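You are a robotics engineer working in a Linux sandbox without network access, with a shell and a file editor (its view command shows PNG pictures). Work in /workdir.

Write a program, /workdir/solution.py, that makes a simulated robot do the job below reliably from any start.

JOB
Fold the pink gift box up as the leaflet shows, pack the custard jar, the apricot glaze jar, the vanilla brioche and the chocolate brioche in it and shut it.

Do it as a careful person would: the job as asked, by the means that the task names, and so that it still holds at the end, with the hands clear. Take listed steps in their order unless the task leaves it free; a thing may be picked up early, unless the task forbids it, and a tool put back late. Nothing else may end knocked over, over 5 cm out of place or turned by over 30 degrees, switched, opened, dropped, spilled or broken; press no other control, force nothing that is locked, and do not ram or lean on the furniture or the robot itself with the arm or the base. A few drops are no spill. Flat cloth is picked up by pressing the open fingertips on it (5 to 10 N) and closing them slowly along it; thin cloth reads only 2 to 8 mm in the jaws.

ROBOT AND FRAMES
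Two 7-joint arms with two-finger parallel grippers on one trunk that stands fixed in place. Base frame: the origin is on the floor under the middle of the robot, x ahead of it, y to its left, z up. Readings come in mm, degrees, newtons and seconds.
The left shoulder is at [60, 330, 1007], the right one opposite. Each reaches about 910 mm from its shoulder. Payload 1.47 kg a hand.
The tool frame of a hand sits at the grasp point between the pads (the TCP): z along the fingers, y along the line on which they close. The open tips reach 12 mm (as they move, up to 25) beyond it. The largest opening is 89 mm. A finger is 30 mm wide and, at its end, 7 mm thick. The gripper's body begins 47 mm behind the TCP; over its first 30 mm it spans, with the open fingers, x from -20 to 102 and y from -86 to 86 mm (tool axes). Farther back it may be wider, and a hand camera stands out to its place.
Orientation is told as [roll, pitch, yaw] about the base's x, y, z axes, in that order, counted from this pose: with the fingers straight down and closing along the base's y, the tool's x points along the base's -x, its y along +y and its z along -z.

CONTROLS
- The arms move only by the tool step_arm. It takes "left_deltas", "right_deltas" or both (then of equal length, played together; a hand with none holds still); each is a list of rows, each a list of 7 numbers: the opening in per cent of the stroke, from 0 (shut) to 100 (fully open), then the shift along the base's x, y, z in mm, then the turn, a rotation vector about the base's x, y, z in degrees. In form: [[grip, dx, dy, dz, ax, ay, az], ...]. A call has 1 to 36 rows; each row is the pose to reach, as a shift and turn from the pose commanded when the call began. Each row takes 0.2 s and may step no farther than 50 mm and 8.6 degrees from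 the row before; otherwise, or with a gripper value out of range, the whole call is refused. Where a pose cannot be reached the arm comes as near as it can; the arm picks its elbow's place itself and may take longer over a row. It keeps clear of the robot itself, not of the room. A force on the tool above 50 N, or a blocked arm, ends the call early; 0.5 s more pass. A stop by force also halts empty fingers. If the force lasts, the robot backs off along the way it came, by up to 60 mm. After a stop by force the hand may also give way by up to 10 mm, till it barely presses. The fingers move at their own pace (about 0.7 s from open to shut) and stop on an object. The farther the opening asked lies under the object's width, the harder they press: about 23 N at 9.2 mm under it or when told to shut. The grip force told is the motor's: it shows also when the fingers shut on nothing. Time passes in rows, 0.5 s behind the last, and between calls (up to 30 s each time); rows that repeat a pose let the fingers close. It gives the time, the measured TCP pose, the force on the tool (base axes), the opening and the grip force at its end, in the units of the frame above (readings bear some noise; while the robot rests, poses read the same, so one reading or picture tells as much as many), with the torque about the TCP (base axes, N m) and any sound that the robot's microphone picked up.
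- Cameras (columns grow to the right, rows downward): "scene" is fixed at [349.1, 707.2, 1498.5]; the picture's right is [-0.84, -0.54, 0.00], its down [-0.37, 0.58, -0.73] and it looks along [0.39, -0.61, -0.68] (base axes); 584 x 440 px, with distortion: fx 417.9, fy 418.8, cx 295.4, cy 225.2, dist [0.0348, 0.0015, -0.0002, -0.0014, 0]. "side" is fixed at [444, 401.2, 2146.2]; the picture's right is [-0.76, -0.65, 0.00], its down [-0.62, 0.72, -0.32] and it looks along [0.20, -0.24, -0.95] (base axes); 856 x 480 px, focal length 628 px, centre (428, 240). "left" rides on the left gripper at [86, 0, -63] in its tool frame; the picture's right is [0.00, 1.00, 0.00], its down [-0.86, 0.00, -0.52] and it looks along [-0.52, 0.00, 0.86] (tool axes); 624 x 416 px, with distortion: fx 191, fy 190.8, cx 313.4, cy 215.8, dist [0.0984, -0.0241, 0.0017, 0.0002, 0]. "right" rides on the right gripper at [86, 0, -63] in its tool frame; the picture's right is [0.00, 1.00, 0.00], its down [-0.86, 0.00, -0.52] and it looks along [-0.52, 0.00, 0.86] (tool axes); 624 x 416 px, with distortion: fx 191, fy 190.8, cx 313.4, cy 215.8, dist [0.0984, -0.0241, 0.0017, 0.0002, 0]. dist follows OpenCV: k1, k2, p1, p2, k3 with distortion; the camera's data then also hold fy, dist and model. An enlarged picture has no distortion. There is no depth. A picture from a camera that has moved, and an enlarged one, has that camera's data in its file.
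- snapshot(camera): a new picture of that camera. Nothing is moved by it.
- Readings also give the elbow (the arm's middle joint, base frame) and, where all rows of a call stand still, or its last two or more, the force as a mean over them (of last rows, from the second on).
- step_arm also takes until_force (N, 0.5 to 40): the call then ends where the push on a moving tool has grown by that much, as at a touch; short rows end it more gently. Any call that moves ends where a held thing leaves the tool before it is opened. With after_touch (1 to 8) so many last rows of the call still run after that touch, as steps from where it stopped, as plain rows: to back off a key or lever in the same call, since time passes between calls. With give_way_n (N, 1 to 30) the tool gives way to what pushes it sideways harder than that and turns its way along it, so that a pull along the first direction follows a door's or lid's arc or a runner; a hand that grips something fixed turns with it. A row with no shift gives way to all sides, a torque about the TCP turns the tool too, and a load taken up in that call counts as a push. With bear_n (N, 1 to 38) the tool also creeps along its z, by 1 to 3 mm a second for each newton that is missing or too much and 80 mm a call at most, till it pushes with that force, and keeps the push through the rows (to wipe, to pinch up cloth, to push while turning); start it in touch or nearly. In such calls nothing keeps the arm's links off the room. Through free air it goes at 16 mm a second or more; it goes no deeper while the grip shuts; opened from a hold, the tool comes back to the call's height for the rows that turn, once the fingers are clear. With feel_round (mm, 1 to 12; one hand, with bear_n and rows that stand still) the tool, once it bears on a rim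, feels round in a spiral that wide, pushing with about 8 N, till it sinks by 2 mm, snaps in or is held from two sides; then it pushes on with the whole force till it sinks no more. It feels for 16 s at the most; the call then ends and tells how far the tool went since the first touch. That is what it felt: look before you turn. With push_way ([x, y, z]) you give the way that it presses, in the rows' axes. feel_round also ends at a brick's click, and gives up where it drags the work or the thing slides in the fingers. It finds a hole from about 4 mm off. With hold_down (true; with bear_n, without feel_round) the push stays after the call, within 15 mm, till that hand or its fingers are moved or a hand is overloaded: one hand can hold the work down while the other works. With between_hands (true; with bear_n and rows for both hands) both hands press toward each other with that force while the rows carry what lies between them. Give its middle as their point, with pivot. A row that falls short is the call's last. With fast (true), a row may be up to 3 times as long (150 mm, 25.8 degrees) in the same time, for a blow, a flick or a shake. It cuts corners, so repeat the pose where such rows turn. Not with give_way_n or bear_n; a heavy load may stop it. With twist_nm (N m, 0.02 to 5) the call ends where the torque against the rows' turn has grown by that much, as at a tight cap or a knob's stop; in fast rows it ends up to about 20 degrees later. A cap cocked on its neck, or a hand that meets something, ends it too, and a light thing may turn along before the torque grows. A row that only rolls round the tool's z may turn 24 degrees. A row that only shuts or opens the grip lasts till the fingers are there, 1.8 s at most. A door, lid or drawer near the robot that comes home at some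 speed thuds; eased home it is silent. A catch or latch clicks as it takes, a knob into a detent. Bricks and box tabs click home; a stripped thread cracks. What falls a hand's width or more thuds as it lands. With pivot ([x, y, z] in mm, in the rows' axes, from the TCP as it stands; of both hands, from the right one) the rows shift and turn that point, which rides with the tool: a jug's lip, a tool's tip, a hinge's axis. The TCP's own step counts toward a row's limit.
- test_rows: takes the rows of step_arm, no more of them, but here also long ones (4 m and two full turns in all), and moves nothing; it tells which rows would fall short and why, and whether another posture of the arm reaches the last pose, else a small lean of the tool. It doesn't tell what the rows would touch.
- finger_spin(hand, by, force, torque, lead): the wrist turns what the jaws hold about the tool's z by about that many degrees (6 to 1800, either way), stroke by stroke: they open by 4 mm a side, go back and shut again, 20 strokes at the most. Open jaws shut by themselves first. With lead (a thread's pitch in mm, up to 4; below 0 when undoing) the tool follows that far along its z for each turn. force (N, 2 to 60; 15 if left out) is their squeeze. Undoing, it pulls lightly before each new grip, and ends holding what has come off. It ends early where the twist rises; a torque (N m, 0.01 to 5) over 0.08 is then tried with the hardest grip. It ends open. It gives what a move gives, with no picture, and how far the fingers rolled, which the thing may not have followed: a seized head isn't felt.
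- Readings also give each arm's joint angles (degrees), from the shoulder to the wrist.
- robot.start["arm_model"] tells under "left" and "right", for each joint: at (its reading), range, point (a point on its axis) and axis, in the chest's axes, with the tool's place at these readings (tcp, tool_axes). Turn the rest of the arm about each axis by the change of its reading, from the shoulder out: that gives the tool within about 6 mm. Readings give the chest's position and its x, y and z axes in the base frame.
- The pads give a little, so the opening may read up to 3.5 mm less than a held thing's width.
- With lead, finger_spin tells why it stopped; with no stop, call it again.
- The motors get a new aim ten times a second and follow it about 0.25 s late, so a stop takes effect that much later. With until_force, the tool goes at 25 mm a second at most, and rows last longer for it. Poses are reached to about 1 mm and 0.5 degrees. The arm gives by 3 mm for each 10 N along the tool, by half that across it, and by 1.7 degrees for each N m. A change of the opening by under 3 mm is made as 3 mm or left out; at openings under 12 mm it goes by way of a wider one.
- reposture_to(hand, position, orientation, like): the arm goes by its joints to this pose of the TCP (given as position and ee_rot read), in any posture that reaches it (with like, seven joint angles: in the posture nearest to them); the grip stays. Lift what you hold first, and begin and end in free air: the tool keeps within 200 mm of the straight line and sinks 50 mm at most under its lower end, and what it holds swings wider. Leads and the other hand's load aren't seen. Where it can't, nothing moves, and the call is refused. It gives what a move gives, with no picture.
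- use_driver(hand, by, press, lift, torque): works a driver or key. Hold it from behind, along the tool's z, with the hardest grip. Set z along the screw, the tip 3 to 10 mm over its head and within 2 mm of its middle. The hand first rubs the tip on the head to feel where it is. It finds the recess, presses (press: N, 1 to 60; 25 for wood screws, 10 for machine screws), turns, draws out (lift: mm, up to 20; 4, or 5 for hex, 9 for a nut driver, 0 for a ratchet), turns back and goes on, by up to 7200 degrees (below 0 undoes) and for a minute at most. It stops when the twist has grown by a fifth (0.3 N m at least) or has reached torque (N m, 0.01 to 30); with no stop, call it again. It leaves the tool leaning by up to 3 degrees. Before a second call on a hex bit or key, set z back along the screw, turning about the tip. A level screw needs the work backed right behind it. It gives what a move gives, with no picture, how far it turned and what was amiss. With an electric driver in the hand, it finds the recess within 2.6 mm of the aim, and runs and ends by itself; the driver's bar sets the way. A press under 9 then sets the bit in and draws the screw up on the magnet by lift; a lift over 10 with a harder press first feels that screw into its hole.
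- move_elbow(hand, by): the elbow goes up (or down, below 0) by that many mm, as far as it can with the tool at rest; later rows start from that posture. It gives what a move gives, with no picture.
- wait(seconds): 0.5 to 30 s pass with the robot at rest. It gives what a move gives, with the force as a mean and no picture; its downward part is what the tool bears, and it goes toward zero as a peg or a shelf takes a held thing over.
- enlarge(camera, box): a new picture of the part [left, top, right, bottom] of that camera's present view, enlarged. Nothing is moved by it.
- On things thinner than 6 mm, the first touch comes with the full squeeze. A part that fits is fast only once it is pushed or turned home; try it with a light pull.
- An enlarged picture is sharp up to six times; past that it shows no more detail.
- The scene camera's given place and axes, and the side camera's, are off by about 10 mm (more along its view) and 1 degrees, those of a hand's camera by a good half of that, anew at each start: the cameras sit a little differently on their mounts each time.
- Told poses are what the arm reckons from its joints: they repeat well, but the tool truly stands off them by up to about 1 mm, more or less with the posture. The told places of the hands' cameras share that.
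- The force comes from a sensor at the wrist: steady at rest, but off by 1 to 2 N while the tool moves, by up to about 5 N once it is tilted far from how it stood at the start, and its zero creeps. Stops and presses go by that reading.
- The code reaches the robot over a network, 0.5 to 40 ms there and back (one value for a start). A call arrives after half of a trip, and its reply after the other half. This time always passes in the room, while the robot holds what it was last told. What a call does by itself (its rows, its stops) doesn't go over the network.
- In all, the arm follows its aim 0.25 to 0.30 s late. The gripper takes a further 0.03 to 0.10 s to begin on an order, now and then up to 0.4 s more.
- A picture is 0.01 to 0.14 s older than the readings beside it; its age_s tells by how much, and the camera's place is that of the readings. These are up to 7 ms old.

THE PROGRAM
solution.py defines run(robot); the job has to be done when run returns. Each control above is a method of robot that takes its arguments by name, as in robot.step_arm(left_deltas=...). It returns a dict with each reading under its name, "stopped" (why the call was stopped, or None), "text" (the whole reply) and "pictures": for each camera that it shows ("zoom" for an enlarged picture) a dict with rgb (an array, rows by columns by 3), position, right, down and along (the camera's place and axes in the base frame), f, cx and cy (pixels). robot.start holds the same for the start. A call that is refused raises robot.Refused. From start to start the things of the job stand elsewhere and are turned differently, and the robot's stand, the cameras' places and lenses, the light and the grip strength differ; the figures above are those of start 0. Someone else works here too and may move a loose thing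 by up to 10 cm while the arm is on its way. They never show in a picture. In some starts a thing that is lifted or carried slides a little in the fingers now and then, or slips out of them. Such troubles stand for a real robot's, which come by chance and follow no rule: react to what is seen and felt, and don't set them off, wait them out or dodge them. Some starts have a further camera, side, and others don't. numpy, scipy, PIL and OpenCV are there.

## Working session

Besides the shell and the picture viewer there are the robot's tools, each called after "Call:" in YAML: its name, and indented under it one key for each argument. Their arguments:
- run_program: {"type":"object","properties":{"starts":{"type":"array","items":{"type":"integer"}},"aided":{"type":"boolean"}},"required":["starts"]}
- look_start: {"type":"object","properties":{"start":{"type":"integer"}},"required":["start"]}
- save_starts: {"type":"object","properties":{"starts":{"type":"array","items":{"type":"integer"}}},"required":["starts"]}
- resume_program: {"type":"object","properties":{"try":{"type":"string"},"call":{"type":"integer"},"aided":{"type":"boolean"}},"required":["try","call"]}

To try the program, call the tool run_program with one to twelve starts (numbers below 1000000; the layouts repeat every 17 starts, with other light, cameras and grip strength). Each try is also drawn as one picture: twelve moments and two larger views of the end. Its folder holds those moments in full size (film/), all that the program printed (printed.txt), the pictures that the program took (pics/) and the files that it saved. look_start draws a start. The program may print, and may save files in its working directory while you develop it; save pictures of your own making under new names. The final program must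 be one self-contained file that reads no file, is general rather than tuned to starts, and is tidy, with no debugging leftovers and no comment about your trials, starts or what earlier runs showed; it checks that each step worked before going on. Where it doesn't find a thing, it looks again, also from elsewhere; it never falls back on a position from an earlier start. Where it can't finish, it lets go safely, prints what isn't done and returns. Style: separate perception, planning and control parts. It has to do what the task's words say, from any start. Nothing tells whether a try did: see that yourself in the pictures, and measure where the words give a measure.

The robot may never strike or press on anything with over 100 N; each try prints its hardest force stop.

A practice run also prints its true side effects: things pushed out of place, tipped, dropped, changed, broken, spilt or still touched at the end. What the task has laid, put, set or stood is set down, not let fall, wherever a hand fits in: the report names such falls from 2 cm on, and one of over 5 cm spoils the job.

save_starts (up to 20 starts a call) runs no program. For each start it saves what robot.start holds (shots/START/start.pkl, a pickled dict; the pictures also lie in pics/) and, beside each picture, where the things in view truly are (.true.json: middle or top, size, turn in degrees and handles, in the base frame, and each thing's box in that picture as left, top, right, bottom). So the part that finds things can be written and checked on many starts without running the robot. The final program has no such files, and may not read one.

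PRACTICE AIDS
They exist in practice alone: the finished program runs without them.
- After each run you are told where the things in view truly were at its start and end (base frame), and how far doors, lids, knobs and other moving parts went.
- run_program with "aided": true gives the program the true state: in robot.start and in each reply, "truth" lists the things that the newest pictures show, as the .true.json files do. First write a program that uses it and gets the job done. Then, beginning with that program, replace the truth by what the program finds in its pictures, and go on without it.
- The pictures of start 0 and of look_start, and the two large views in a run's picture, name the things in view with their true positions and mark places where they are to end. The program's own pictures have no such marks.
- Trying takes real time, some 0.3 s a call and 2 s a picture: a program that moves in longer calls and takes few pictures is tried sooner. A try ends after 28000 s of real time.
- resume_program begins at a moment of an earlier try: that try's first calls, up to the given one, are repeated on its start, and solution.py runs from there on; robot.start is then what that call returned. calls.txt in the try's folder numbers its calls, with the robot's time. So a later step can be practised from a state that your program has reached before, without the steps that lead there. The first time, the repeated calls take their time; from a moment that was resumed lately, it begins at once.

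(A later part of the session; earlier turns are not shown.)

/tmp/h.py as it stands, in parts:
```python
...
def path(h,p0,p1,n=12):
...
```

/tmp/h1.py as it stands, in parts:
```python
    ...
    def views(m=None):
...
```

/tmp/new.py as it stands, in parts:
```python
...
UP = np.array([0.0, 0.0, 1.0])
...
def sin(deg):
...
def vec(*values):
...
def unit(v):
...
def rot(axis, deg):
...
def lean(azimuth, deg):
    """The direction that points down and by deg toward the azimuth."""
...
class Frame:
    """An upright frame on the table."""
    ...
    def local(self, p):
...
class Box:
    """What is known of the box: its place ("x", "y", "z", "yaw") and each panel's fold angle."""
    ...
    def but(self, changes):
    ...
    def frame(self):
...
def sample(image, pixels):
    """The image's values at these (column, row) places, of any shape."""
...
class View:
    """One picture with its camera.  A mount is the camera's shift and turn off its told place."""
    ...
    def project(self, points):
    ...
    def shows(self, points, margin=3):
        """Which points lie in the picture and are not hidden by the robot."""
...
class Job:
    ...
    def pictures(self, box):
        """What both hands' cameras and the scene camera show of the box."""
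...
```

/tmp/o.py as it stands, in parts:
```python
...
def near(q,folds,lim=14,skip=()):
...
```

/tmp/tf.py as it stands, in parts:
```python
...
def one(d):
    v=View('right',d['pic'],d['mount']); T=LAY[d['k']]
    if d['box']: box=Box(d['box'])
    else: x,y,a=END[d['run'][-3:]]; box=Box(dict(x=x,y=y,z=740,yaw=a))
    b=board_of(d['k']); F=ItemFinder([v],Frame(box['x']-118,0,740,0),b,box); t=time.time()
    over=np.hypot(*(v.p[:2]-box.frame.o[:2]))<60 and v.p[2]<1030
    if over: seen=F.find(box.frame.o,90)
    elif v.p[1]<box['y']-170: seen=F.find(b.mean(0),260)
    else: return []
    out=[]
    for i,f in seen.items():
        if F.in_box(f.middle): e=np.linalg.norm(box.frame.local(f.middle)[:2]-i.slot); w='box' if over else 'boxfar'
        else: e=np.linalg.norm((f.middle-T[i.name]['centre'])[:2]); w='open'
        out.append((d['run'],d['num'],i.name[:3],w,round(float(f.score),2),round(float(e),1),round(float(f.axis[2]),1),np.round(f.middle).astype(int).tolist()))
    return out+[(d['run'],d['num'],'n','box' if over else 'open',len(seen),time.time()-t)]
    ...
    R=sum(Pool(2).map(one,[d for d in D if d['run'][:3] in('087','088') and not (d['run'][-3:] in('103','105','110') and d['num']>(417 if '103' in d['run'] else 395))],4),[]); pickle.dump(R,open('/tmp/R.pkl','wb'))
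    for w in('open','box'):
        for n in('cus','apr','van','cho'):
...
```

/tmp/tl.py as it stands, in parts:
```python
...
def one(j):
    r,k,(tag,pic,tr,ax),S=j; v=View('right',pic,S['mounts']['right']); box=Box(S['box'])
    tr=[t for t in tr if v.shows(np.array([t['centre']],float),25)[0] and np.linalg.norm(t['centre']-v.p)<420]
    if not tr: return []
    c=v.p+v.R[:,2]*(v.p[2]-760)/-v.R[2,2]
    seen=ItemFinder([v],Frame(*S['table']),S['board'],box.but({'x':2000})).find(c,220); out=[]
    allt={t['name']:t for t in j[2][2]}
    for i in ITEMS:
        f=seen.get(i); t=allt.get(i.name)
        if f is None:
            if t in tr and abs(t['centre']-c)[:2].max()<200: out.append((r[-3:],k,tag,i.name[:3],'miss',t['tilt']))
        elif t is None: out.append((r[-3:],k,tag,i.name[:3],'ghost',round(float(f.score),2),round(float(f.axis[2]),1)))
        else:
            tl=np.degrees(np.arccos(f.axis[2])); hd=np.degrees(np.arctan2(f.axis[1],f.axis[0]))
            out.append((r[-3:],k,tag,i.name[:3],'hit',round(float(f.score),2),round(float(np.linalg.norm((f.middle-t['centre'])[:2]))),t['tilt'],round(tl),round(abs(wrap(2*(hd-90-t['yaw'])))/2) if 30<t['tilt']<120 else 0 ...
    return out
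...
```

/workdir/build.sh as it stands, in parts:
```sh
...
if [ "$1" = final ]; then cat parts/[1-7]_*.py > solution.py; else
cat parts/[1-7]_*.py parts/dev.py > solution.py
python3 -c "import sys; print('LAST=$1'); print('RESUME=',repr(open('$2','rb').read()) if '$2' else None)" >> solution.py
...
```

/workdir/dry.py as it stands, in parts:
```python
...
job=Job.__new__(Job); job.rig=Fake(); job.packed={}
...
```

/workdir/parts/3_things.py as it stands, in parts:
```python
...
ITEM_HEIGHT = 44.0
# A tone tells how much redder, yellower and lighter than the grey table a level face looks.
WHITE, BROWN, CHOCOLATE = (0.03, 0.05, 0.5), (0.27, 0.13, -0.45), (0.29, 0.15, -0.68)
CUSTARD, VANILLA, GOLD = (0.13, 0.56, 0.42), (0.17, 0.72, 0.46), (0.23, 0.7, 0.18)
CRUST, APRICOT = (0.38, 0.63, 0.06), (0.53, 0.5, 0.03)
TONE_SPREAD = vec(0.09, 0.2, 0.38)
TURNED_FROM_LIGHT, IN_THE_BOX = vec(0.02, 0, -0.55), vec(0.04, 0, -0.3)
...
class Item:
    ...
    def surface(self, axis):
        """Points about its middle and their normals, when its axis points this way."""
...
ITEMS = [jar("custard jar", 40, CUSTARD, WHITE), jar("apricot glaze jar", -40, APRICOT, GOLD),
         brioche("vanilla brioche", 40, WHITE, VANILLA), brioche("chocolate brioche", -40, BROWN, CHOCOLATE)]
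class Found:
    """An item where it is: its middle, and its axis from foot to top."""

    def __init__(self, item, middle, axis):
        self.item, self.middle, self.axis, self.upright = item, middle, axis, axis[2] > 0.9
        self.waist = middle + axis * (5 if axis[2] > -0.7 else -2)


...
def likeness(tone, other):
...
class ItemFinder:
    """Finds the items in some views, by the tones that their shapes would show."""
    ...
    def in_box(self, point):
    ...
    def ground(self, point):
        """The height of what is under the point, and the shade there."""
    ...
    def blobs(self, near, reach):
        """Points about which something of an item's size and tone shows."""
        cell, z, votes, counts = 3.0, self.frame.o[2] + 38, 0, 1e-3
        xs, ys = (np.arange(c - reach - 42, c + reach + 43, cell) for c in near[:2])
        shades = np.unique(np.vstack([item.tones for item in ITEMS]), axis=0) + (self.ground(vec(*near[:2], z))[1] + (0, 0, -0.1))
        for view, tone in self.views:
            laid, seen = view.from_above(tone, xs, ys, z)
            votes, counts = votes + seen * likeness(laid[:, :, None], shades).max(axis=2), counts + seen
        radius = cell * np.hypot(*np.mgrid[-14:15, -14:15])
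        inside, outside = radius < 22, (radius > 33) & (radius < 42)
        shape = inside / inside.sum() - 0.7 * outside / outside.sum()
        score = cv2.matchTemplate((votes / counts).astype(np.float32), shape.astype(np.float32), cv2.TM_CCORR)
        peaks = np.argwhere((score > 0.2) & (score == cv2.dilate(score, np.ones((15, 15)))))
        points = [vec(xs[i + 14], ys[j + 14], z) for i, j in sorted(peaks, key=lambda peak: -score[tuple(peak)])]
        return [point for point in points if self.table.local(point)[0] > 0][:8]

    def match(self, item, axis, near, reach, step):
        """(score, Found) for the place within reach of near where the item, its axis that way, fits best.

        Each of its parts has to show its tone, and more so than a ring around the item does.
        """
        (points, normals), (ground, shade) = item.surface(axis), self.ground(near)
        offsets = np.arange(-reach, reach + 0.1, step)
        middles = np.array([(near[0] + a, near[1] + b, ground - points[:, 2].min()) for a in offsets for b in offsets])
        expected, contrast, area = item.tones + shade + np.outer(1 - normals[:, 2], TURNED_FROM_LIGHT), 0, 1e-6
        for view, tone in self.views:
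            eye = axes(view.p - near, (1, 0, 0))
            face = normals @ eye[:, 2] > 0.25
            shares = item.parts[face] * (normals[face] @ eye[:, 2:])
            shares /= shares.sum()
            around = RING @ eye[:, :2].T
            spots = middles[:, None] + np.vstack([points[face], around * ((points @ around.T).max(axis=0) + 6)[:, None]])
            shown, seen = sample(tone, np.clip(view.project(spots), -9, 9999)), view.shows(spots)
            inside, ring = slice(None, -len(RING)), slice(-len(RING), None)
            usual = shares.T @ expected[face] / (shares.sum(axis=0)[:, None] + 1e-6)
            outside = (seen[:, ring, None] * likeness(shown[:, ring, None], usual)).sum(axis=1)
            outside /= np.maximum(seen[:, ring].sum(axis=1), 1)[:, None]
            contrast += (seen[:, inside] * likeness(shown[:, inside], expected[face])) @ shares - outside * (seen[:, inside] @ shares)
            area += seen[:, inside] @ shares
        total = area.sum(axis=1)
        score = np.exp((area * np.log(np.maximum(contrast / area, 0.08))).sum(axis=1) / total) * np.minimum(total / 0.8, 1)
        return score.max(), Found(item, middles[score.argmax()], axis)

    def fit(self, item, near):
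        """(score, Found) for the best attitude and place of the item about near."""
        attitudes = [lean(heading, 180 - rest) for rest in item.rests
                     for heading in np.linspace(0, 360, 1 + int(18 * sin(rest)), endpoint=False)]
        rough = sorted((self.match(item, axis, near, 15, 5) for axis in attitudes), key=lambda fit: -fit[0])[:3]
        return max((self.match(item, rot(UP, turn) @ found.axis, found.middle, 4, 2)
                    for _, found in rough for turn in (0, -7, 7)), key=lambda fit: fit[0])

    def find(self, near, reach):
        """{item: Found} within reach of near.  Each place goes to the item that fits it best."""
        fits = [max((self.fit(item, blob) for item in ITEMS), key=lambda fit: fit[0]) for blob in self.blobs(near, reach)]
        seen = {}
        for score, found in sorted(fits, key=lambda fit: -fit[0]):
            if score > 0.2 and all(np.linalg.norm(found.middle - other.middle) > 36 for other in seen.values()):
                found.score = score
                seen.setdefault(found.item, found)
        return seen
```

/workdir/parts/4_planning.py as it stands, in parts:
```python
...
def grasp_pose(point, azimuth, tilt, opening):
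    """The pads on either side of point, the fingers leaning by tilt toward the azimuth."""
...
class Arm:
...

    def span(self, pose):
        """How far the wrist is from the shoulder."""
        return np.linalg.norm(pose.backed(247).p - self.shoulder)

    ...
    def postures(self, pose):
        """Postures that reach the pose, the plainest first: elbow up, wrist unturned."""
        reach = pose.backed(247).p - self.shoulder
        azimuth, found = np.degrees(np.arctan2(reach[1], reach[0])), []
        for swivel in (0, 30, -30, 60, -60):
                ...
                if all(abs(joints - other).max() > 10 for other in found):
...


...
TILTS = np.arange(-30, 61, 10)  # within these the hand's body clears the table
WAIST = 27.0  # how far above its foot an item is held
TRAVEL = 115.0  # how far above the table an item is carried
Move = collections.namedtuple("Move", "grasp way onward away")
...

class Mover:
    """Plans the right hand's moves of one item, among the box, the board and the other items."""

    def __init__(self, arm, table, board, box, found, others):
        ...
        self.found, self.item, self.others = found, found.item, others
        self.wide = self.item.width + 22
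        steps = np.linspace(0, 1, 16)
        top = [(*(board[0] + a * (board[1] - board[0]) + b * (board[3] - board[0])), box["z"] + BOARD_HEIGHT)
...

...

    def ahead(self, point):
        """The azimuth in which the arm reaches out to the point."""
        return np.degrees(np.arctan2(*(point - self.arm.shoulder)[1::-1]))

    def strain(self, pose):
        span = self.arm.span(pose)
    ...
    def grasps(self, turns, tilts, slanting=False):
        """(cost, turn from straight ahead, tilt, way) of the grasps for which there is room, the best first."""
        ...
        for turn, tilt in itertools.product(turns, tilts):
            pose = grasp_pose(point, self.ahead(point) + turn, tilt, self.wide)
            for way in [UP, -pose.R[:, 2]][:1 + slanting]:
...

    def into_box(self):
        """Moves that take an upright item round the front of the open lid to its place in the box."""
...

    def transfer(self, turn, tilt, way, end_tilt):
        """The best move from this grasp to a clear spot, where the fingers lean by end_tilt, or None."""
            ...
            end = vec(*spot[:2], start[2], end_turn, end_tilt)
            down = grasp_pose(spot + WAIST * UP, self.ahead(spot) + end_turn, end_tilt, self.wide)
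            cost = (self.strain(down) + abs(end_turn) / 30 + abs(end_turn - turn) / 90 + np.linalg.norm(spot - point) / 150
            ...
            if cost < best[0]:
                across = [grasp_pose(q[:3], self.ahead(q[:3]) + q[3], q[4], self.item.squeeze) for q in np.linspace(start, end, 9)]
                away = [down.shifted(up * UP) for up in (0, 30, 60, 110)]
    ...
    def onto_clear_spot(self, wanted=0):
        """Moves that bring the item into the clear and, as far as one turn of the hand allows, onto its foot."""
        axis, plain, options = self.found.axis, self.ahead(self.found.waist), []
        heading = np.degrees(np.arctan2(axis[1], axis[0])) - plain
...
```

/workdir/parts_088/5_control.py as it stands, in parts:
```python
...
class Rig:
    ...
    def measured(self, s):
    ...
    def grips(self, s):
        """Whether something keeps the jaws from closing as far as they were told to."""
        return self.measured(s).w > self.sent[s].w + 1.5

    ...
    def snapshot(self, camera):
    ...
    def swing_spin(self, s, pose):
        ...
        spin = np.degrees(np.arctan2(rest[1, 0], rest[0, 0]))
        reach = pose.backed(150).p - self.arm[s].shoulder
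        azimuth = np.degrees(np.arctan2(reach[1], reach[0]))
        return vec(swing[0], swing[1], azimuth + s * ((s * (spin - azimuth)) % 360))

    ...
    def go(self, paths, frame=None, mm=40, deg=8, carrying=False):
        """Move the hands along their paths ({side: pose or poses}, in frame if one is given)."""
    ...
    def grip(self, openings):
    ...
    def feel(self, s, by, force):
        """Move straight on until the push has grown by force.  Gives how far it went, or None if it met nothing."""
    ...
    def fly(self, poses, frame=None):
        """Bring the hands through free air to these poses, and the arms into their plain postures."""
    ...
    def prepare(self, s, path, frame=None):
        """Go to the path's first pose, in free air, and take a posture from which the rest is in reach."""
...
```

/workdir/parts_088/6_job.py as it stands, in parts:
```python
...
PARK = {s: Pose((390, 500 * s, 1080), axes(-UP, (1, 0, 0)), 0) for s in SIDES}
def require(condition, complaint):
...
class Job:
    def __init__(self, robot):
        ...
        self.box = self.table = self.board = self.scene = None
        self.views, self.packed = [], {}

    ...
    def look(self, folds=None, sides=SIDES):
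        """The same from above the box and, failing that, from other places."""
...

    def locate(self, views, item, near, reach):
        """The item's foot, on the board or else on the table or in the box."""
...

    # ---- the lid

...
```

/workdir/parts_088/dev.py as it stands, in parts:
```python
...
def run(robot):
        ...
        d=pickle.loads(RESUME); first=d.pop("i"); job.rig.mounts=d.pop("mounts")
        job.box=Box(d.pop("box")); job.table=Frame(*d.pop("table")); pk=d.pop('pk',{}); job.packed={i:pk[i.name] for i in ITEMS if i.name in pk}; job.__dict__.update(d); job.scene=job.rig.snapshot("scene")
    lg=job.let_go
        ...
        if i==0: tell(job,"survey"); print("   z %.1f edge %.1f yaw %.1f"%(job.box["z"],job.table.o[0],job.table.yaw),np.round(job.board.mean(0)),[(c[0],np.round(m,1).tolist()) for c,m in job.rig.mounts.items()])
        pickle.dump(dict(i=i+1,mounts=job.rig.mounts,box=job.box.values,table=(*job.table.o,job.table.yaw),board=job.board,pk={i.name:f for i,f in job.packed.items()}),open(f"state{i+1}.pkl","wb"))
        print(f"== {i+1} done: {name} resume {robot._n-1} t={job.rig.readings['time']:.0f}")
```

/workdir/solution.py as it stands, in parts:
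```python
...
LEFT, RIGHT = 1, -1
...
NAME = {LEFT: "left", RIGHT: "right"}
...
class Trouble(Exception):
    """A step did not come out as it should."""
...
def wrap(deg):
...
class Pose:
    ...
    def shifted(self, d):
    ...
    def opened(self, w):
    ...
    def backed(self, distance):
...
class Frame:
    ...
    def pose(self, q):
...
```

```bash
cd /workdir && python3 - <<'E'
p='parts/3_things.py'; s=open(p).read()
s=s.replace("""            contrast += (seen[:, inside] * likeness(shown[:, inside], expected[face])) @ shares - outside * (seen[:, inside] @ shares)
            area += seen[:, inside] @ shares
""","""            sizes, alike = seen[:, inside] @ shares, (seen[:, inside] * likeness(shown[:, inside], expected[face])) @ shares
            contrast, area = contrast + alike - outside * sizes * shares.sum(axis=0), area + sizes
""")
s=s.replace("Each of its parts has to show its tone, and more so than a ring around the item does.","Each of its parts has to show its tone, and a large one more so than a ring around the item does.")
i=s.index("    def find(self, near, reach):")
s=s[:i]+'''    def find(self, items, near, reach):
        """{item: Found} within reach of near: in the box if near is, else outside it.  The best fits come first."""
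        def rank(fit):
            return fit[0] + 0.15 * (np.linalg.norm(self.frame.local(fit[1].middle)[:2] - fit[1].item.slot) < 15)

        fits, seen = [self.fit(item, blob) for blob in self.blobs(near, reach) for item in items], {}
        for fit in sorted(fits, key=rank, reverse=True):
            if rank(fit) > 0.33 and all(np.linalg.norm(fit[1].middle - other.middle) > 36 for other in seen.values()):
                fit[1].score = fit[0]
                seen.setdefault(fit[1].item, fit[1])
        return seen
'''
s=s.replace("""        return [point for point in points if self.table.local(point)[0] > 0][:8]""","""        return [p for p in points if self.table.local(p)[0] > 0 and self.in_box(p) == self.in_box(near)][:8]""")
s=s.replace("xs, ys = (np.arange(c - reach - 42, c + reach + 43, cell) for c in near[:2])\n        shades = np.unique(np.vstack([item.tones for item in ITEMS]), axis=0) + (self.ground(vec(*near[:2], z))[1] + (0, 0, -0.1))",
 "xs, ys = (np.arange(c - reach - 42, c + reach + 43, cell) for c in near[:2])\n        shades = np.unique(np.vstack([item.tones for item in ITEMS]), axis=0) + self.ground(near)[1] + (0, 0, -0.1)")
open(p,'w').write(s)
s=open('/tmp/tf.py').read()
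s=s.replace("F.find(box.frame.o,90)","F.find(ITEMS,box.frame.o,90)").replace("F.find(b.mean(0),260)","F.find(ITEMS,vec(*b.mean(0),740),230)").replace("w='open'\n","w='open' if v.p[2]>1010 else 'near'\n").replace("for w in('open','box')","for w in('open','near','box')")
open('/tmp/tf.py','w').write(s)
s=open('/tmp/tl.py').read().replace(".find(c,220)",".find(ITEMS,c,220)"); open('/tmp/tl.py','w').write(s)
E
cat parts/[1-7]_*.py > /tmp/new.py && python3 /tmp/tf.py 2>&1 | sed 's/np.float64//g' | cut -c1-200;  python3 /tmp/tl.py | head -90
```

```text
open cus 13 score min/5%/med 0.67 0.75 0.87 err med/max 2.8 9.0
open apr 25 score min/5%/med 0.35 0.51 0.72 err med/max 2.8 8.0
open van 42 score min/5%/med 0.62 0.63 0.685 err med/max 2.8 8.7
open cho 60 score min/5%/med 0.52 0.53 0.68 err med/max 2.75 10.0
near cus 13 score min/5%/med 0.78 0.83 0.89 err med/max 3.5 8.9
near apr 18 score min/5%/med 0.45 0.45 0.605 err med/max 2.9000000000000004 10.5
near van 33 score min/5%/med 0.36 0.46 0.68 err med/max 3.0 8.9
near cho 36 score min/5%/med 0.37 0.43 0.555 err med/max 3.0 10.7
box cus 50 score min/5%/med 0.75 0.76 0.865 err med/max 5.4 11.0
box apr 38 score min/5%/med 0.75 0.79 0.86 err med/max 6.7 11.2
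box van 23 score min/5%/med 0.38 0.42 0.55 err med/max 5.4 11.0
box cho 9 score min/5%/med 0.32 0.33 0.39 err med/max 5.7 9.7
('087_start12', 310, 'cus', 'open', 0.9, 31.9, 1.0, [452, -104, 774])
('087_start12', 318, 'cus', 'near', 0.91, 30.9, 1.0, [452, -103, 774])
('087_start4', 376, 'van', 'near', 0.35, 159.3, -0.9, [394, -94, 762])
('088_start103', 384, 'cus', 'open', 0.33, 237.6, 1.0, [418, 14, 762])
('088_start103', 412, 'cho', 'open', 0.43, 223.3, -0.9, [447, -89, 762])
('088_start103', 414, 'cho', 'open', 0.35, 219.1, -0.9, [450, -92, 762])
('088_start103', 416, 'cho', 'open', 0.41, 224.4, -0.9, [448, -87, 762])
('088_start105', 370, 'van', 'open', 0.69, 56.5, 0.3, [546, -41, 776])
('088_start105', 372, 'van', 'open', 0.35, 55.4, 0.3, [548, -42, 776])
('088_start105', 375, 'van', 'open', 0.68, 56.5, 0.3, [546, -41, 776])
('088_start105', 379, 'van', 'near', 0.67, 53.6, 0.3, [550, -41, 776])
('088_start105', 390, 'van', 'open', 0.69, 56.5, 0.3, [546, -41, 776])
('088_start105', 392, 'van', 'open', 0.38, 57.7, 0.3, [546, -40, 776])
('088_start105', 394, 'van', 'open', 0.69, 54.8, 0.3, [548, -40, 776])
('088_start110', 392, 'cho', 'open', 0.45, 96.2, -0.9, [720, -378, 762])
('088_start110', 394, 'cho', 'open', 0.44, 101.2, -0.9, [720, -383, 762])
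('088_start115', 310, 'cus', 'box', 0.75, 15.3, 1.0, [534, 287, 765])
('088_start115', 333, 'cus', 'box', 0.76, 15.5, 1.0, [534, 286, 765])
('088_start115', 355, 'van', 'box', 0.64, 13.2, 1.0, [477, 292, 765])
('088_start115', 358, 'van', 'open', 0.36, 372.8, -0.9, [390, 158, 762])
('088_start115', 362, 'van', 'near', 0.37, 345.9, 0.3, [415, 142, 764])
('088_start115', 377, 'cho', 'box', 0.5, 12.0, 1.0, [476, 210, 765])
('088_start116', 378, 'van', 'open', 0.36, 280.0, 0.3, [356, -144, 764])
('088_start117', 329, 'apr', 'near', 0.48, 32.3, 1.0, [749, -244, 774])
('088_start117', 329, 'van', 'near', 0.33, 119.9, 1.0, [690, -286, 774])
('088_start117', 333, 'apr', 'near', 0.62, 35.8, 1.0, [746, -242, 774])
('088_start117', 371, 'apr', 'box', 0.87, 13.0, 1.0, [563, 94, 765])
('088_start118', 332, 'cus', 'open', 0.34, 129.1, -1.0, [588, -208, 774])
087_start12 o4 o4 b0 o4 o4 b1 o3 o2 b2 o2 o1 b3 o1 o1 b4
087_start2 o4 o1 b1 o3 o3 b2 o2 o1 b3 o1 o1 b4
087_start4 o4 o2 b1 o3 o3 b2 o2 o2 b3 o1 o2 b4
087_start5 o4 o2 b1 o3 o2 b2 o2 o2 b3 o1 o1 b4
088_start103 o4 o4 b1 o3 o1 b2 o2 o1 b3 o2 o1 b3 o0 o0 o1 o1 o1
088_start105 o4 o3 b1 o3 o3 b2 o2 o1 b2 o2 o2 o2 o1 b2 o2 o2 o2
088_start108 o3 o2 b1 o2 o3 b2 o2 o2 b3 o1 o1 b4
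088_start109 o4 o3 b1 o3 o2 b2 o2 o2 b3 o1 o1 b4
088_start110 o4 o2 b1 o3 o3 b2 o2 o2 b3 o1 o1 b3 o1 o1
088_start115 o4 o2 b1 o3 o3 b2 o2 o2 b3 o2 o2 b4
088_start116 o4 o1 b1 o3 o3 b2 o2 o1 b3 o2 o1 b4
088_start117 o4 o4 b1 o3 o2 o3 b2 o2 o1 b3 o1 o1 b4
088_start118 o3 o4 b1 o3 o3 o3 o2 b2 o2 o1 b3 o1 o1 b4
time 1.824202060699463
cus 0 23 score [0.41 0.56 0.7 ] err [ 2. 11.] hd [0. 0.]
cus 30 37 score [0.41 0.49 0.68] err [2. 7.] hd [ 1. 10.]
cus 120 5 score [0.44 0.44 0.49] err [2. 4.] hd [0. 0.]
apr 0 38 score [0.34 0.43 0.67] err [1.5 5. ] hd [0. 0.]
apr 30 21 score [0.36 0.37 0.42] err [2. 5.] hd [1. 7.]
van 0 38 score [0.42 0.52 0.62] err [2. 6.] hd [0. 0.]
van 30 16 score [0.51 0.54 0.67] err [1. 5.] hd [12. 18.]
van 120 3 score [0.55 0.55 0.56] err [1. 4.] hd [0. 0.]
cho 0 41 score [0.36 0.48 0.6 ] err [ 3. 10.] hd [0. 0.]
cho 30 10 score [0.52 0.53 0.54] err [2.5 4. ] hd [ 9.5 15. ]
cho 120 2 score [0.57 0.57 0.58] err [3.5 4. ] hd [0. 0.]
103 11 near cus miss 180
103 11 near apr hit 0.63 236 0 0 0
t15 14 near apr miss 91
t13 2 far van hit 0.36 265 0 153 0
rt8 3 near apr miss 0
rt8 3 near van miss 0
rt8 3 near cho miss 0
rt8 17 far cho miss 73
rt8 18 near cho miss 73
rt8 21 near apr miss 91
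rt8 39 near cus hit 0.9 104 91 0 89
rt8 39 near van miss 153
rt8 42 near van hit 0.4 59 73 153 15
rt8 46 far apr miss 92
rt8 48 near van hit 0.53 8 73 72 25
rt8 48 near cho miss 73
rt8 50 over apr miss 92
rt8 51 near apr miss 92
rt8 51 near van hit 0.35 64 73 72 52
rt8 51 near cho hit 0.47 14 73 72 21
rt8 54 near cho miss 73
rt8 56 over cus hit 0.9 78 91 0 1
rt8 56 over van miss 153
rt8 59 over cus hit 0.74 80 91 0 1
rt8 59 over van miss 153
rt8 59 over cho hit 0.47 1 72 72 53
rt8 60 far cus hit 0.91 78 91 0 1
rt8 60 far van miss 153
rt8 60 far cho hit 0.48 1 72 72 46
rt8 61 far cho hit 0.5 2 72 72 53
```

```bash
cd /workdir && python3 - <<'E'
p='parts/3_things.py'; s=open(p).read()
s=s.replace('''    """An item where it is: its middle, and its axis from foot to top."""

    def __init__(self, item, middle, axis):
        self.item, self.middle, self.axis, self.upright = item, middle, axis, axis[2] > 0.9
''','''    """An item where it is: its middle, its axis from foot to top, and how well it fits the pictures."""

    def __init__(self, item, middle, axis, score):
        self.item, self.middle, self.axis, self.score = item, middle, axis, score
        self.upright, self.on_end = axis[2] > 0.95, abs(axis[2]) > 0.95
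''')
s=s.replace('"""(score, Found) for the place within reach of near where the item, its axis that way, fits best.','"""The item, its axis that way, at the place within reach of near where it fits best.')
s=s.replace("return score.max(), Found(item, middles[score.argmax()], axis)","return Found(item, middles[score.argmax()], axis, score.max())")
i=s.index("    def fit(self, item, near):")
s=s[:i]+'''    def fit(self, item, near):
        """The item in its best attitude and place about near."""
        attitudes = [lean(heading, 180 - rest) for rest in item.rests
                     for heading in np.linspace(0, 360, 1 + int(18 * sin(rest)), endpoint=False)]
        rough = sorted((self.match(item, axis, near, 15, 5) for axis in attitudes), key=lambda found: -found.score)
        return max((self.match(item, rot(UP, turn) @ found.axis, found.middle, 4, 2)
                    for found in rough[:3] for turn in (0, -7, 7)), key=lambda found: found.score)

    def find(self, items, near, reach):
        """{item: Found} within reach of near: in the box if near is, else outside it.

        The best fits choose their places first, and an item is likelier at its own place in the box.
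        """
        def rank(found):
            return found.score + 0.15 * (np.linalg.norm(self.frame.local(found.middle)[:2] - found.item.slot) < 18)

        fits, seen = [self.fit(item, blob) for blob in self.blobs(near, reach) for item in items], {}
        for found in sorted(fits, key=rank, reverse=True):
            if rank(found) > 0.33 and all(np.linalg.norm(found.middle - other.middle) > 36 for other in seen.values()):
                seen.setdefault(found.item, found)
        return seen
'''
open(p,'w').write(s)
E
cat > /tmp/tq.py <<'E'
import pickle,sys,numpy as np
sys.path.insert(0,'/tmp'); from new import *
from tl import J
from multiprocessing import Pool
def one(j):
    r,k,(tag,pic,tr,ax),S=j; v=View('right',pic,S['mounts']['right']); box=Box(S['box']); out=[]
    F=ItemFinder([v],Frame(*S['table']),S['board'],box.but({'x':2000}))
    for t in tr:
        c=np.array(t['centre'],float); it=[i for i in ITEMS if i.name==t['name']][0]
        if not v.shows(c[None],25)[0] or np.linalg.norm(c-v.p)>400: continue
        if tag=='near' and np.linalg.norm(c-v.p)<230 and t['tilt']<3:
            f=F.match(it,UP,c,30,2); out.append(('near',it.name[:3],round(f.score,2),*np.round((f.middle-c)[:2],1),round(np.linalg.norm(c-v.p))))
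        if t['tilt']<30: continue
        f=F.fit(it,c+15*UP)
        if f.score<0.3 or np.linalg.norm(f.middle-c)>9: continue
        P,N=it.surface(f.axis); eye=unit(v.p-c); face=(N@eye>0.4)&v.shows(f.middle+P)
        res=sample(F.views[0][1],v.project(f.middle+P))-np.outer(1-N[:,2],TURNED_FROM_LIGHT)
        for j,tn in enumerate(np.unique(it.tones,axis=0)):
            m=face&it.parts[:,j]
            if m.sum()>10: out.append((it.name[:3],'lie' if t['tilt']<120 else 'inv',tuple(tn),np.median(res[m],axis=0),likeness(res[m],tn).mean()))
    return out
if __name__=='__main__':
    R=sum(Pool(2).map(one,J,2),[]); np.set_printoptions(precision=2,suppress=True)
    print([r[1:] for r in R if r[0]=='near']); R=[r for r in R if r[0]!='near']
    for key in sorted({r[:3] for r in R}):
        g=[r for r in R if r[:3]==key]; a=np.array([r[3] for r in g])
        print(key[0],key[1],np.array(key[2]),len(g),'med',np.median(a,0),'sd',a.std(0),'like %.2f'%np.median([r[4] for r in g]))
E
cat parts/[1-7]_*.py > /tmp/new.py && python3 /tmp/tq.py 2>&1 | sed 's/np.float64//g; s/[()]//g'
```

```text
['cus', 0.57, -2.0, 0.0, 159, 'van', 0.43, -2.0, 2.0, 129, 'cho', 0.61, -2.0, 4.0, 161, 'van', 0.66, -2.0, 4.0, 191, 'van', 0.67, -2.0, 2.0, 194, 'van', 0.69, -2.0, 2.0, 195, 'cus', 0.76, 2.0, 2.0, 221, 'cus', 0.81, 0.0, 2.0, 201, 'van', 0.59, 0.0, 0.0, 229, 'apr', 0.79, 0.0, 2.0, 201, 'van', 0.59, 0.0, 2.0, 223, 'cus', 0.98, 0.0, 2.0, 195, 'van', 0.55, 2.0, 6.0, 213, 'cho', 0.41, 0.0, 2.0, 217, 'apr', 0.73, 0.0, 0.0, 193, 'cho', 0.58, -2.0, -2.0, 224, 'cus', 0.56, -2.0, 0.0, 148, 'apr', 0.11, 0.0, -2.0, 187, 'van', 0.25, 0.0, -2.0, 202, 'cho', 0.33, -2.0, 0.0, 127, 'apr', 0.78, -2.0, 0.0, 189, 'cho', 0.57, 0.0, 0.0, 208, 'van', 0.43, 0.0, 0.0, 149, 'cho', 0.5, 0.0, 0.0, 189]
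apr lie [0.23 0.7  0.18] 23 med [0.23 0.62 0.12] sd [0.02 0.06 0.06] like 0.44
apr lie [0.53 0.5  0.03] 23 med [ 0.51  0.41 -0.04] sd [0.03 0.06 0.06] like 0.38
cho inv [ 0.27  0.13 -0.45] 2 med [ 0.28  0.11 -0.52] sd [0.02 0.02 0.01] like 0.58
cho inv [0.38 0.63 0.06] 2 med [0.34 0.58 0.1 ] sd [0.01 0.08 0.02] like 0.53
cho lie [ 0.27  0.13 -0.45] 11 med [ 0.32  0.18 -0.55] sd [0.02 0.03 0.07] like 0.47
cho lie [ 0.29  0.15 -0.68] 11 med [ 0.32  0.14 -0.71] sd [0.04 0.03 0.15] like 0.53
cho lie [0.38 0.63 0.06] 15 med [0.36 0.6  0.16] sd [0.01 0.02 0.04] like 0.61
cus inv [0.03 0.05 0.5 ] 2 med [-0.    0.01  0.21] sd [0.   0.   0.14] like 0.43
cus inv [0.13 0.56 0.42] 6 med [0.15 0.69 0.36] sd [0.02 0.04 0.08] like 0.50
cus lie [0.03 0.05 0.5 ] 40 med [0.04 0.06 0.53] sd [0.02 0.03 0.07] like 0.83
cus lie [0.13 0.56 0.42] 41 med [0.15 0.53 0.45] sd [0.02 0.06 0.06] like 0.63
van inv [0.03 0.05 0.5 ] 7 med [0.05 0.08 0.56] sd [0.   0.01 0.02] like 0.80
van inv [0.38 0.63 0.06] 6 med [ 0.04  0.06 -0.07] sd [0.1  0.16 0.22] like 0.00
van lie [0.03 0.05 0.5 ] 17 med [0.04 0.07 0.56] sd [0.02 0.02 0.03] like 0.82
van lie [0.38 0.63 0.06] 16 med [0.36 0.61 0.13] sd [0.02 0.04 0.05] like 0.60
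```

```bash
cd /workdir && python3 - <<'E'
p='parts/3_things.py'; s=open(p).read()
s=s.replace("WHITE, BROWN, CHOCOLATE = (0.03, 0.05, 0.5), (0.27, 0.13, -0.45), (0.29, 0.15, -0.68)","WHITE, BROWN, CHOCOLATE = (0.03, 0.06, 0.53), (0.3, 0.15, -0.52), (0.29, 0.15, -0.68)")
s=s.replace("(0.13, 0.56, 0.42), (0.17, 0.72, 0.46), (0.23, 0.7, 0.18)","(0.15, 0.58, 0.42), (0.17, 0.72, 0.49), (0.23, 0.68, 0.18)")
s=s.replace("(0.38, 0.63, 0.06), (0.53, 0.5, 0.03)","(0.38, 0.62, 0.07), (0.51, 0.43, -0.02)")
open(p,'w').write(s)

p='parts/4_planning.py'; s=open(p).read()
s=s.replace("self.wide = self.item.width + 22\n","self.wide = self.item.width + 22 if found.on_end else 76\n")
i=s.index("    def transfer(self, turn, tilt, way, end_tilt):")
s=s[:i]+'''    def transfer(self, turn, tilt, way, end_tilt, squeeze):
        """The best move from this grasp to a clear spot, where the fingers lean by end_tilt, or None."""
        point, best = self.found.waist, (np.inf, None)
        grasp = grasp_pose(point, self.ahead(point) + turn, tilt, self.wide)
        start = vec(*(point + 80 * way)[:2], self.frame.o[2] + TRAVEL, turn, tilt)
        for spot, end_turn in itertools.product(self.clear_spots, range(-60, 61, 30)):
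            end = vec(*spot[:2], start[2], end_turn, end_tilt)
            down = grasp_pose(spot + WAIST * UP, self.ahead(spot) + end_turn, end_tilt, self.wide)
            cost = (self.strain(down) + abs(end_turn) / 30 + abs(end_turn - turn) / 90 + np.linalg.norm(spot - point) / 150
                    + abs(np.linalg.norm((spot - self.arm.shoulder)[:2]) - 520) / 50)
            if cost < best[0]:
                across = [grasp_pose(q[:3], self.ahead(q[:3]) + q[3], q[4], squeeze) for q in np.linspace(start, end, 9)]
                away = [down.shifted(up * UP) for up in (0, 30, 60, 110)]
                gap = min(self.gap(across), self.gap(away))
                cost += max(12 - gap, 0)
                if gap > -3 and cost < best[0]:
                    onward = [grasp.shifted(80 * way)] + across + [down.shifted(15 * UP)]
                    best = (cost, Move(grasp, way, [pose.opened(squeeze) for pose in onward], away))
        return best[1]

    def onto_clear_spot(self):
        """Moves that bring the item into the clear and, as far as one turn of the hand allows, onto its foot.

        A lying item turns into line between the jaws.  Where there is no other room it is taken by its ends.
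        """
        item, axis, plain, options = self.item, self.found.axis, self.ahead(self.found.waist), []
        heading = np.degrees(np.arctan2(axis[1], axis[0])) - plain
        turns = range(-180, 180, 20) if self.found.on_end else wrap(heading + np.add.outer((0, 180), (0, 22, -22, 90)).flat)
        for cost, turn, tilt, way in self.grasps(turns, TILTS, slanting=True):
            skew = 0 if self.found.on_end else abs(wrap(2 * (turn - heading))) / 2
            if skew > 45:
                options.append((cost + 60, turn, tilt, way, tilt, min(item.squeeze, ITEM_HEIGHT - 5)))
                continue
            pitch = np.degrees(np.arctan2(axis @ lean(plain + turn, 90), axis[2]))
            for rest in {k * rest for rest in item.rests for k in (1, -1)}:
                wanted = tilt + wrap(pitch - rest)
                end_tilt = np.clip(wanted, TILTS[0], TILTS[-1])
                if abs(wanted - end_tilt) < 20:
                    options.append((cost + (abs(rest) + abs(wanted - end_tilt) + skew) / 4, turn, tilt, way, end_tilt, item.squeeze))
        moves = (self.transfer(*option[1:]) for option in sorted(options, key=lambda option: option[0])[:12])
        return (move for move in moves if move)

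    def moves(self):
        return itertools.chain(self.into_box(), self.onto_clear_spot())
'''
open(p,'w').write(s)

p='parts/5_control.py'; s=open(p).read()
s=s.replace('''        """Whether something keeps the jaws from closing as far as they were told to."""
        return self.measured(s).w > self.sent[s].w + 1.5''','''        """Whether the jaws press on something."""
        return self.measured(s).w > 1 and self.readings[NAME[s] + "_gripper_force"] > 1.5''')
open(p,'w').write(s)

p='parts/6_job.py'; s=open(p).read()
s=s.replace("self.views, self.packed = [], {}","self.views, self.inside = [], {}")
i,j=s.index("    def locate(self, views"),s.index("    # ---- the lid")
s=s[:i]+'''    def finder(self, views):
        return ItemFinder(views, self.table, self.board, self.box)

    def look_into_box(self):
        """Measure the box's place, and tell which items are in it and how."""
        self.look({"lid": 5}, [RIGHT])
        self.rig.go({RIGHT: grasp_pose((-25, 0, 177), 0, 30, 88)}, self.box.frame)
        self.inside = self.finder([self.rig.snapshot("right")]).find(ITEMS, self.box.frame.o, 90)

    def search_item(self, item):
        """Look over the board and, till the item shows clearly, round about.  Gives {item: Found} for all seen."""
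        rig, seen, outside = self.rig, dict(self.inside), [other for other in ITEMS if other not in self.inside]
        for spots in lookouts(self.board, self.box.frame):
            views = []
            for spot in spots:
                rig.fly({RIGHT: grasp_pose(spot + 227 * UP, rig.arm[RIGHT].ahead(spot), 30, 88)})
                views.append(rig.snapshot("right"))
            for other, found in self.finder(views).find(outside, spots.mean(axis=0), 230).items():
                seen[other] = max(found, seen.get(other, found), key=lambda fit: fit.score)
            if item in self.inside or item in seen and seen[item].score > 0.5:
                break
        require(item in seen, f"the {item.name} is not found")
        return seen

    def hover_over(self, found, others):
        """Bring the open hand near an item, for the best move that the arm can make.  Gives that move, or None."""
        rig = self.rig
        for move in Mover(rig.arm[RIGHT], self.table, self.board, self.box, found, others).moves():
            near = move.grasp.shifted(80 * move.way)
            with contextlib.suppress(OutOfReach):
                rig.prepare(RIGHT, [near.shifted(45 * UP), near, move.grasp] + move.onward)
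                rig.go({RIGHT: [near, move.grasp.shifted(60 * move.way)]})
                return move
        return None

    def approach(self, item):
        """Find the item and plan its move, anew if it is no longer there when the hand arrives."""
        for _ in range(3):
            seen = self.search_item(item)
            found = seen.pop(item)
            move = self.hover_over(found, list(seen.values()))
            if move is None:
                return None
            now = self.finder([self.rig.snapshot("right")]).match(item, found.axis, found.middle, 30, 2)
            if now.score > 0.2 and np.linalg.norm(now.middle - found.middle) < 12:
                return move._replace(grasp=move.grasp.shifted(now.middle - found.middle))
            self.rig.go({RIGHT: [move.grasp.shifted(80 * move.way + up * UP) for up in (0, 80)]})
            self.inside.pop(item, None)
        raise Trouble(f"the {item.name} is not where it seems to be")

    def move_item(self, item, move):
        """Take the item, carry it, and let go only once it stands."""
        rig = self.rig
        rig.go({RIGHT: move.grasp.shifted(45 * move.way)})
        require(rig.feel(RIGHT, -45 * move.way, 4) is None, f"the hand cannot get round the {item.name}")
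        rig.grip({RIGHT: move.onward[0].w})
        require(rig.grips(RIGHT), f"the {item.name} is not in the hand")
        rig.go({RIGHT: rig.aim[RIGHT].shifted(8 * UP)}, mm=4, carrying=True)
        rig.go({RIGHT: move.onward}, mm=28, carrying=True)
        require(rig.grips(RIGHT), f"the {item.name} has slipped from the hand")
        rig.feel(RIGHT, -28 * UP, 2)
        rig.grip({RIGHT: move.away[0].w})
        rig.go({RIGHT: move.away[1:]})

    def in_the_way(self, item):
        """Whether an item in the box takes up the place of one that is yet to come."""
        place = self.box.frame.local(self.inside[item].middle)[:2]
        return any(np.linalg.norm(place - other.slot) < 42 for other in ITEMS if other not in self.inside)

    def pack(self, item):
        """Move the item, standing it up first if it has fallen, till it stands in the box."""
        self.rig.fly({LEFT: PARK[LEFT]})
        for _ in range(5):
            fits = item in self.inside and not self.in_the_way(item)
            if fits and self.inside[item].upright:
                return
            move = self.approach(item)
            if move is None:
                return require(fits, f"the {item.name} is out of reach")
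            self.move_item(item, move)
            self.look_into_box()
        raise Trouble(f"the {item.name} does not stand in the box")

'''+s[j:]
open(p,'w').write(s)

p='parts/4_planning.py'; s=open(p).read()
s=s.replace('''    def ahead(self, point):
        """The azimuth in which the arm reaches out to the point."""
        return np.degrees(np.arctan2(*(point - self.arm.shoulder)[1::-1]))

''','')
s=s.replace('''    def span(self, pose):''','''    def ahead(self, point):
        """The azimuth in which the arm reaches out to the point."""
        return np.degrees(np.arctan2(*(point - self.shoulder)[1::-1]))

    def span(self, pose):''')
s=s.replace('''        reach = pose.backed(247).p - self.shoulder
        azimuth, found = np.degrees(np.arctan2(reach[1], reach[0])), []''','''        azimuth, found = self.ahead(pose.backed(247).p), []''')
s=s.replace("self.ahead(point)","self.arm.ahead(point)").replace("self.ahead(spot)","self.arm.ahead(spot)").replace("self.ahead(q[:3])","self.arm.ahead(q[:3])").replace("self.ahead(self.found.waist)","self.arm.ahead(self.found.waist)")
s=s.replace('''class Mover:''','''def lookouts(board, frame):
    """Pairs of spots on the table from above which to look for items: the board, beside the box, farther off."""
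    middle = vec(*board.mean(axis=0), frame.o[2])
    return [middle + [(-35, 25, 0), (15, -35, 0)], frame.point([(-30, -220, 0), (50, -280, 0)]),
            middle + [(-60, -150, 0), (90, -110, 0)]]


class Mover:''')
open(p,'w').write(s)
p='parts/5_control.py'; s=open(p).read()
s=s.replace('''        reach = pose.backed(150).p - self.arm[s].shoulder
        azimuth = np.degrees(np.arctan2(reach[1], reach[0]))
''','''        azimuth = self.arm[s].ahead(pose.backed(150).p)
''')
open(p,'w').write(s)
p='parts/dev.py'; s=open(p).read()
s=s.replace("job.packed={i:pk[i.name] for i in ITEMS if i.name in pk}","job.inside={i:Found(i,pk[i.name],UP,1) for i in ITEMS if i.name in pk}").replace("pk={i.name:f for i,f in job.packed.items()}","pk={i.name:f.middle for i,f in job.inside.items()}")
open(p,'w').write(s)
E
./build.sh final; python3 -m pyflakes solution.py 2>/dev/null | head; grep -n "Slipped" solution.py; cat dry.py | head -60; ls runs/087_start12 | head -30
```

```text
2088 solution.py
1258:class Slipped(Trouble):
1265:    return Slipped("a thing slipped") if "left the tool" in reply["stopped"] else Trouble(reply["stopped"])
"offline run of the job's motions against the expected box: lists near misses"
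import sys,glob,pickle,inspect,numpy as np
sys.path.insert(0,'/workdir/src')
from scipy.spatial import cKDTree
import importlib.util
G={}; exec(open('/workdir/src/exp_lib.py').read(),G); src=open('/workdir/src/geo.py').read(); exec(src[src.index('def poly_dist'):src.index('def panel_dist')]+src[src.index('def slab'):src.index('ID=')],G)
code=''.join(open(f).read() for f in sorted(glob.glob('/workdir/parts/[1-6]_*.py'))); exec(compile(code,'sol','exec'))
LINES=code.split('\n'); ONLY=sys.argv[1:]; LIM=7
def short(k): return k if isinstance(k,str) else NAME[k[1]][0].upper()+"".join(w[0] for w in k[0].split())
class Fake(Rig):
    def __init__(s):
        st=pickle.load(open('/workdir/shots/0/start.pkl','rb')); s.readings=st
        chest, turn = np.array(st["chest position"]), np.array(st["chest axes"]).T
        s.arm = {k: Arm(st["arm_model"][NAME[k]], chest, turn) for k in SIDES}
        s.sent=dict(PARK); s.aim=dict(PARK); s.clicks=0; s.on=False
    def measured(s,k): return s.sent[k]
    def go(s,paths,frame=None,mm=40,deg=8,carrying=False):
        paths = {k: path if isinstance(path, list) else [path] for k, path in paths.items()}
        paths = {k: [frame.pose(q) if frame else q for q in path] for k, path in paths.items()}
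        rows=s.rows(s.sent,paths,12,6); F=job.box.frames(); worst={}
        for row in rows:
            s.sent.update(row); s.aim.update(row)
            if not s.on: continue
            C={}
            for k in SIDES:
                q=s.sent[k]; C[k]=[]
                for part,P in G['hand_parts'](q.w).items():
                    X=P[::2]@q.R.T+q.p; C[k].append(X)
                    if k not in row: continue
                    part=NAME[k][0]+'.'+('f' if part[0]=='f' else part)
                    for n,(R,t) in F.items():
                        L=(X-t)@R; L=L[abs(L[:,2]-1.5)<LIM+2]
                        if len(L): worst[part,short(n)]=min(worst.get((part,short(n)),99),(np.hypot(G['poly_dist'](PANELS[n][3],L[:,:2]),L[:,2]-1.5)-1.5).min())
                    on=X[X[:,0]>job.table.o[0]]
                    if len(on): worst[part,'table']=min(worst.get((part,'table'),99),on[:,2].min()-740)
            worst['hand','hand']=min(worst.get(('hand','hand'),99),cKDTree(np.vstack(C[1])).query(np.vstack(C[-1]),distance_upper_bound=99)[0].min()-25)
        bad={}
        for (a,b),d in worst.items():
            if d<LIM: bad.setdefault(a,[]).append(f"{b}:{d:.0f}")
        if bad:
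            fr=[f for f in inspect.stack() if f.filename=='sol' and isinstance(f.frame.f_locals.get('self'),Job)][0]
            print(f"  {LINES[fr.lineno-1].strip()[:70]:70s}"," | ".join(a+" "+" ".join(b) for a,b in bad.items()))
    def feel(s,k,by,force): s.shift(k,np.array(by)*(0.4 if force>5 or force==2 else 1))
    def wait(s,t): pass
    def fly(s,poses,frame=None): s.go(poses,frame)
    def prepare(s,k,path,frame=None): s.go({k:path[0]},frame)
    def snapshot(s,c): return None
require=lambda c,m:None
job=Job.__new__(Job); job.rig=Fake(); job.packed={}
job.table=Frame(440,0,740,0); job.board=np.array([(500,-100),(680,-100),(680,-280),(500,-280.)]); job.box=Box(dict(x=520,y=180,z=740,yaw=0))
job.glance=lambda folds=None:None; job.bring_to_edge=lambda:None
FEET={it:vec(590+a,-190+b,752) for it,(a,b) in zip(ITEMS,((45,45),(-45,-45),(45,-45),(-45,45)))}
job.locate=lambda views,item,near,reach:FEET[item]
find_item=lambda *a:None
AFTER={1:{"lid":0.5,("wing",1):9},2:{"front":79}}
for i,(name,step,_) in list(enumerate(job.steps()))[1:]:
    job.rig.on=not ONLY or str(i+1) in ONLY
    if job.rig.on: print(i+1,name)
    step(); job.box=job.box.but(AFTER.get(i,{}))
calls.txt
film
film.png
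pics
printed.txt
solution.py
state1.pkl
state10.pkl
state11.pkl
state12.pkl
state13.pkl
state14.pkl
state2.pkl
state3.pkl
state4.pkl
state5.pkl
state6.pkl
state7.pkl
state8.pkl
state9.pkl
```

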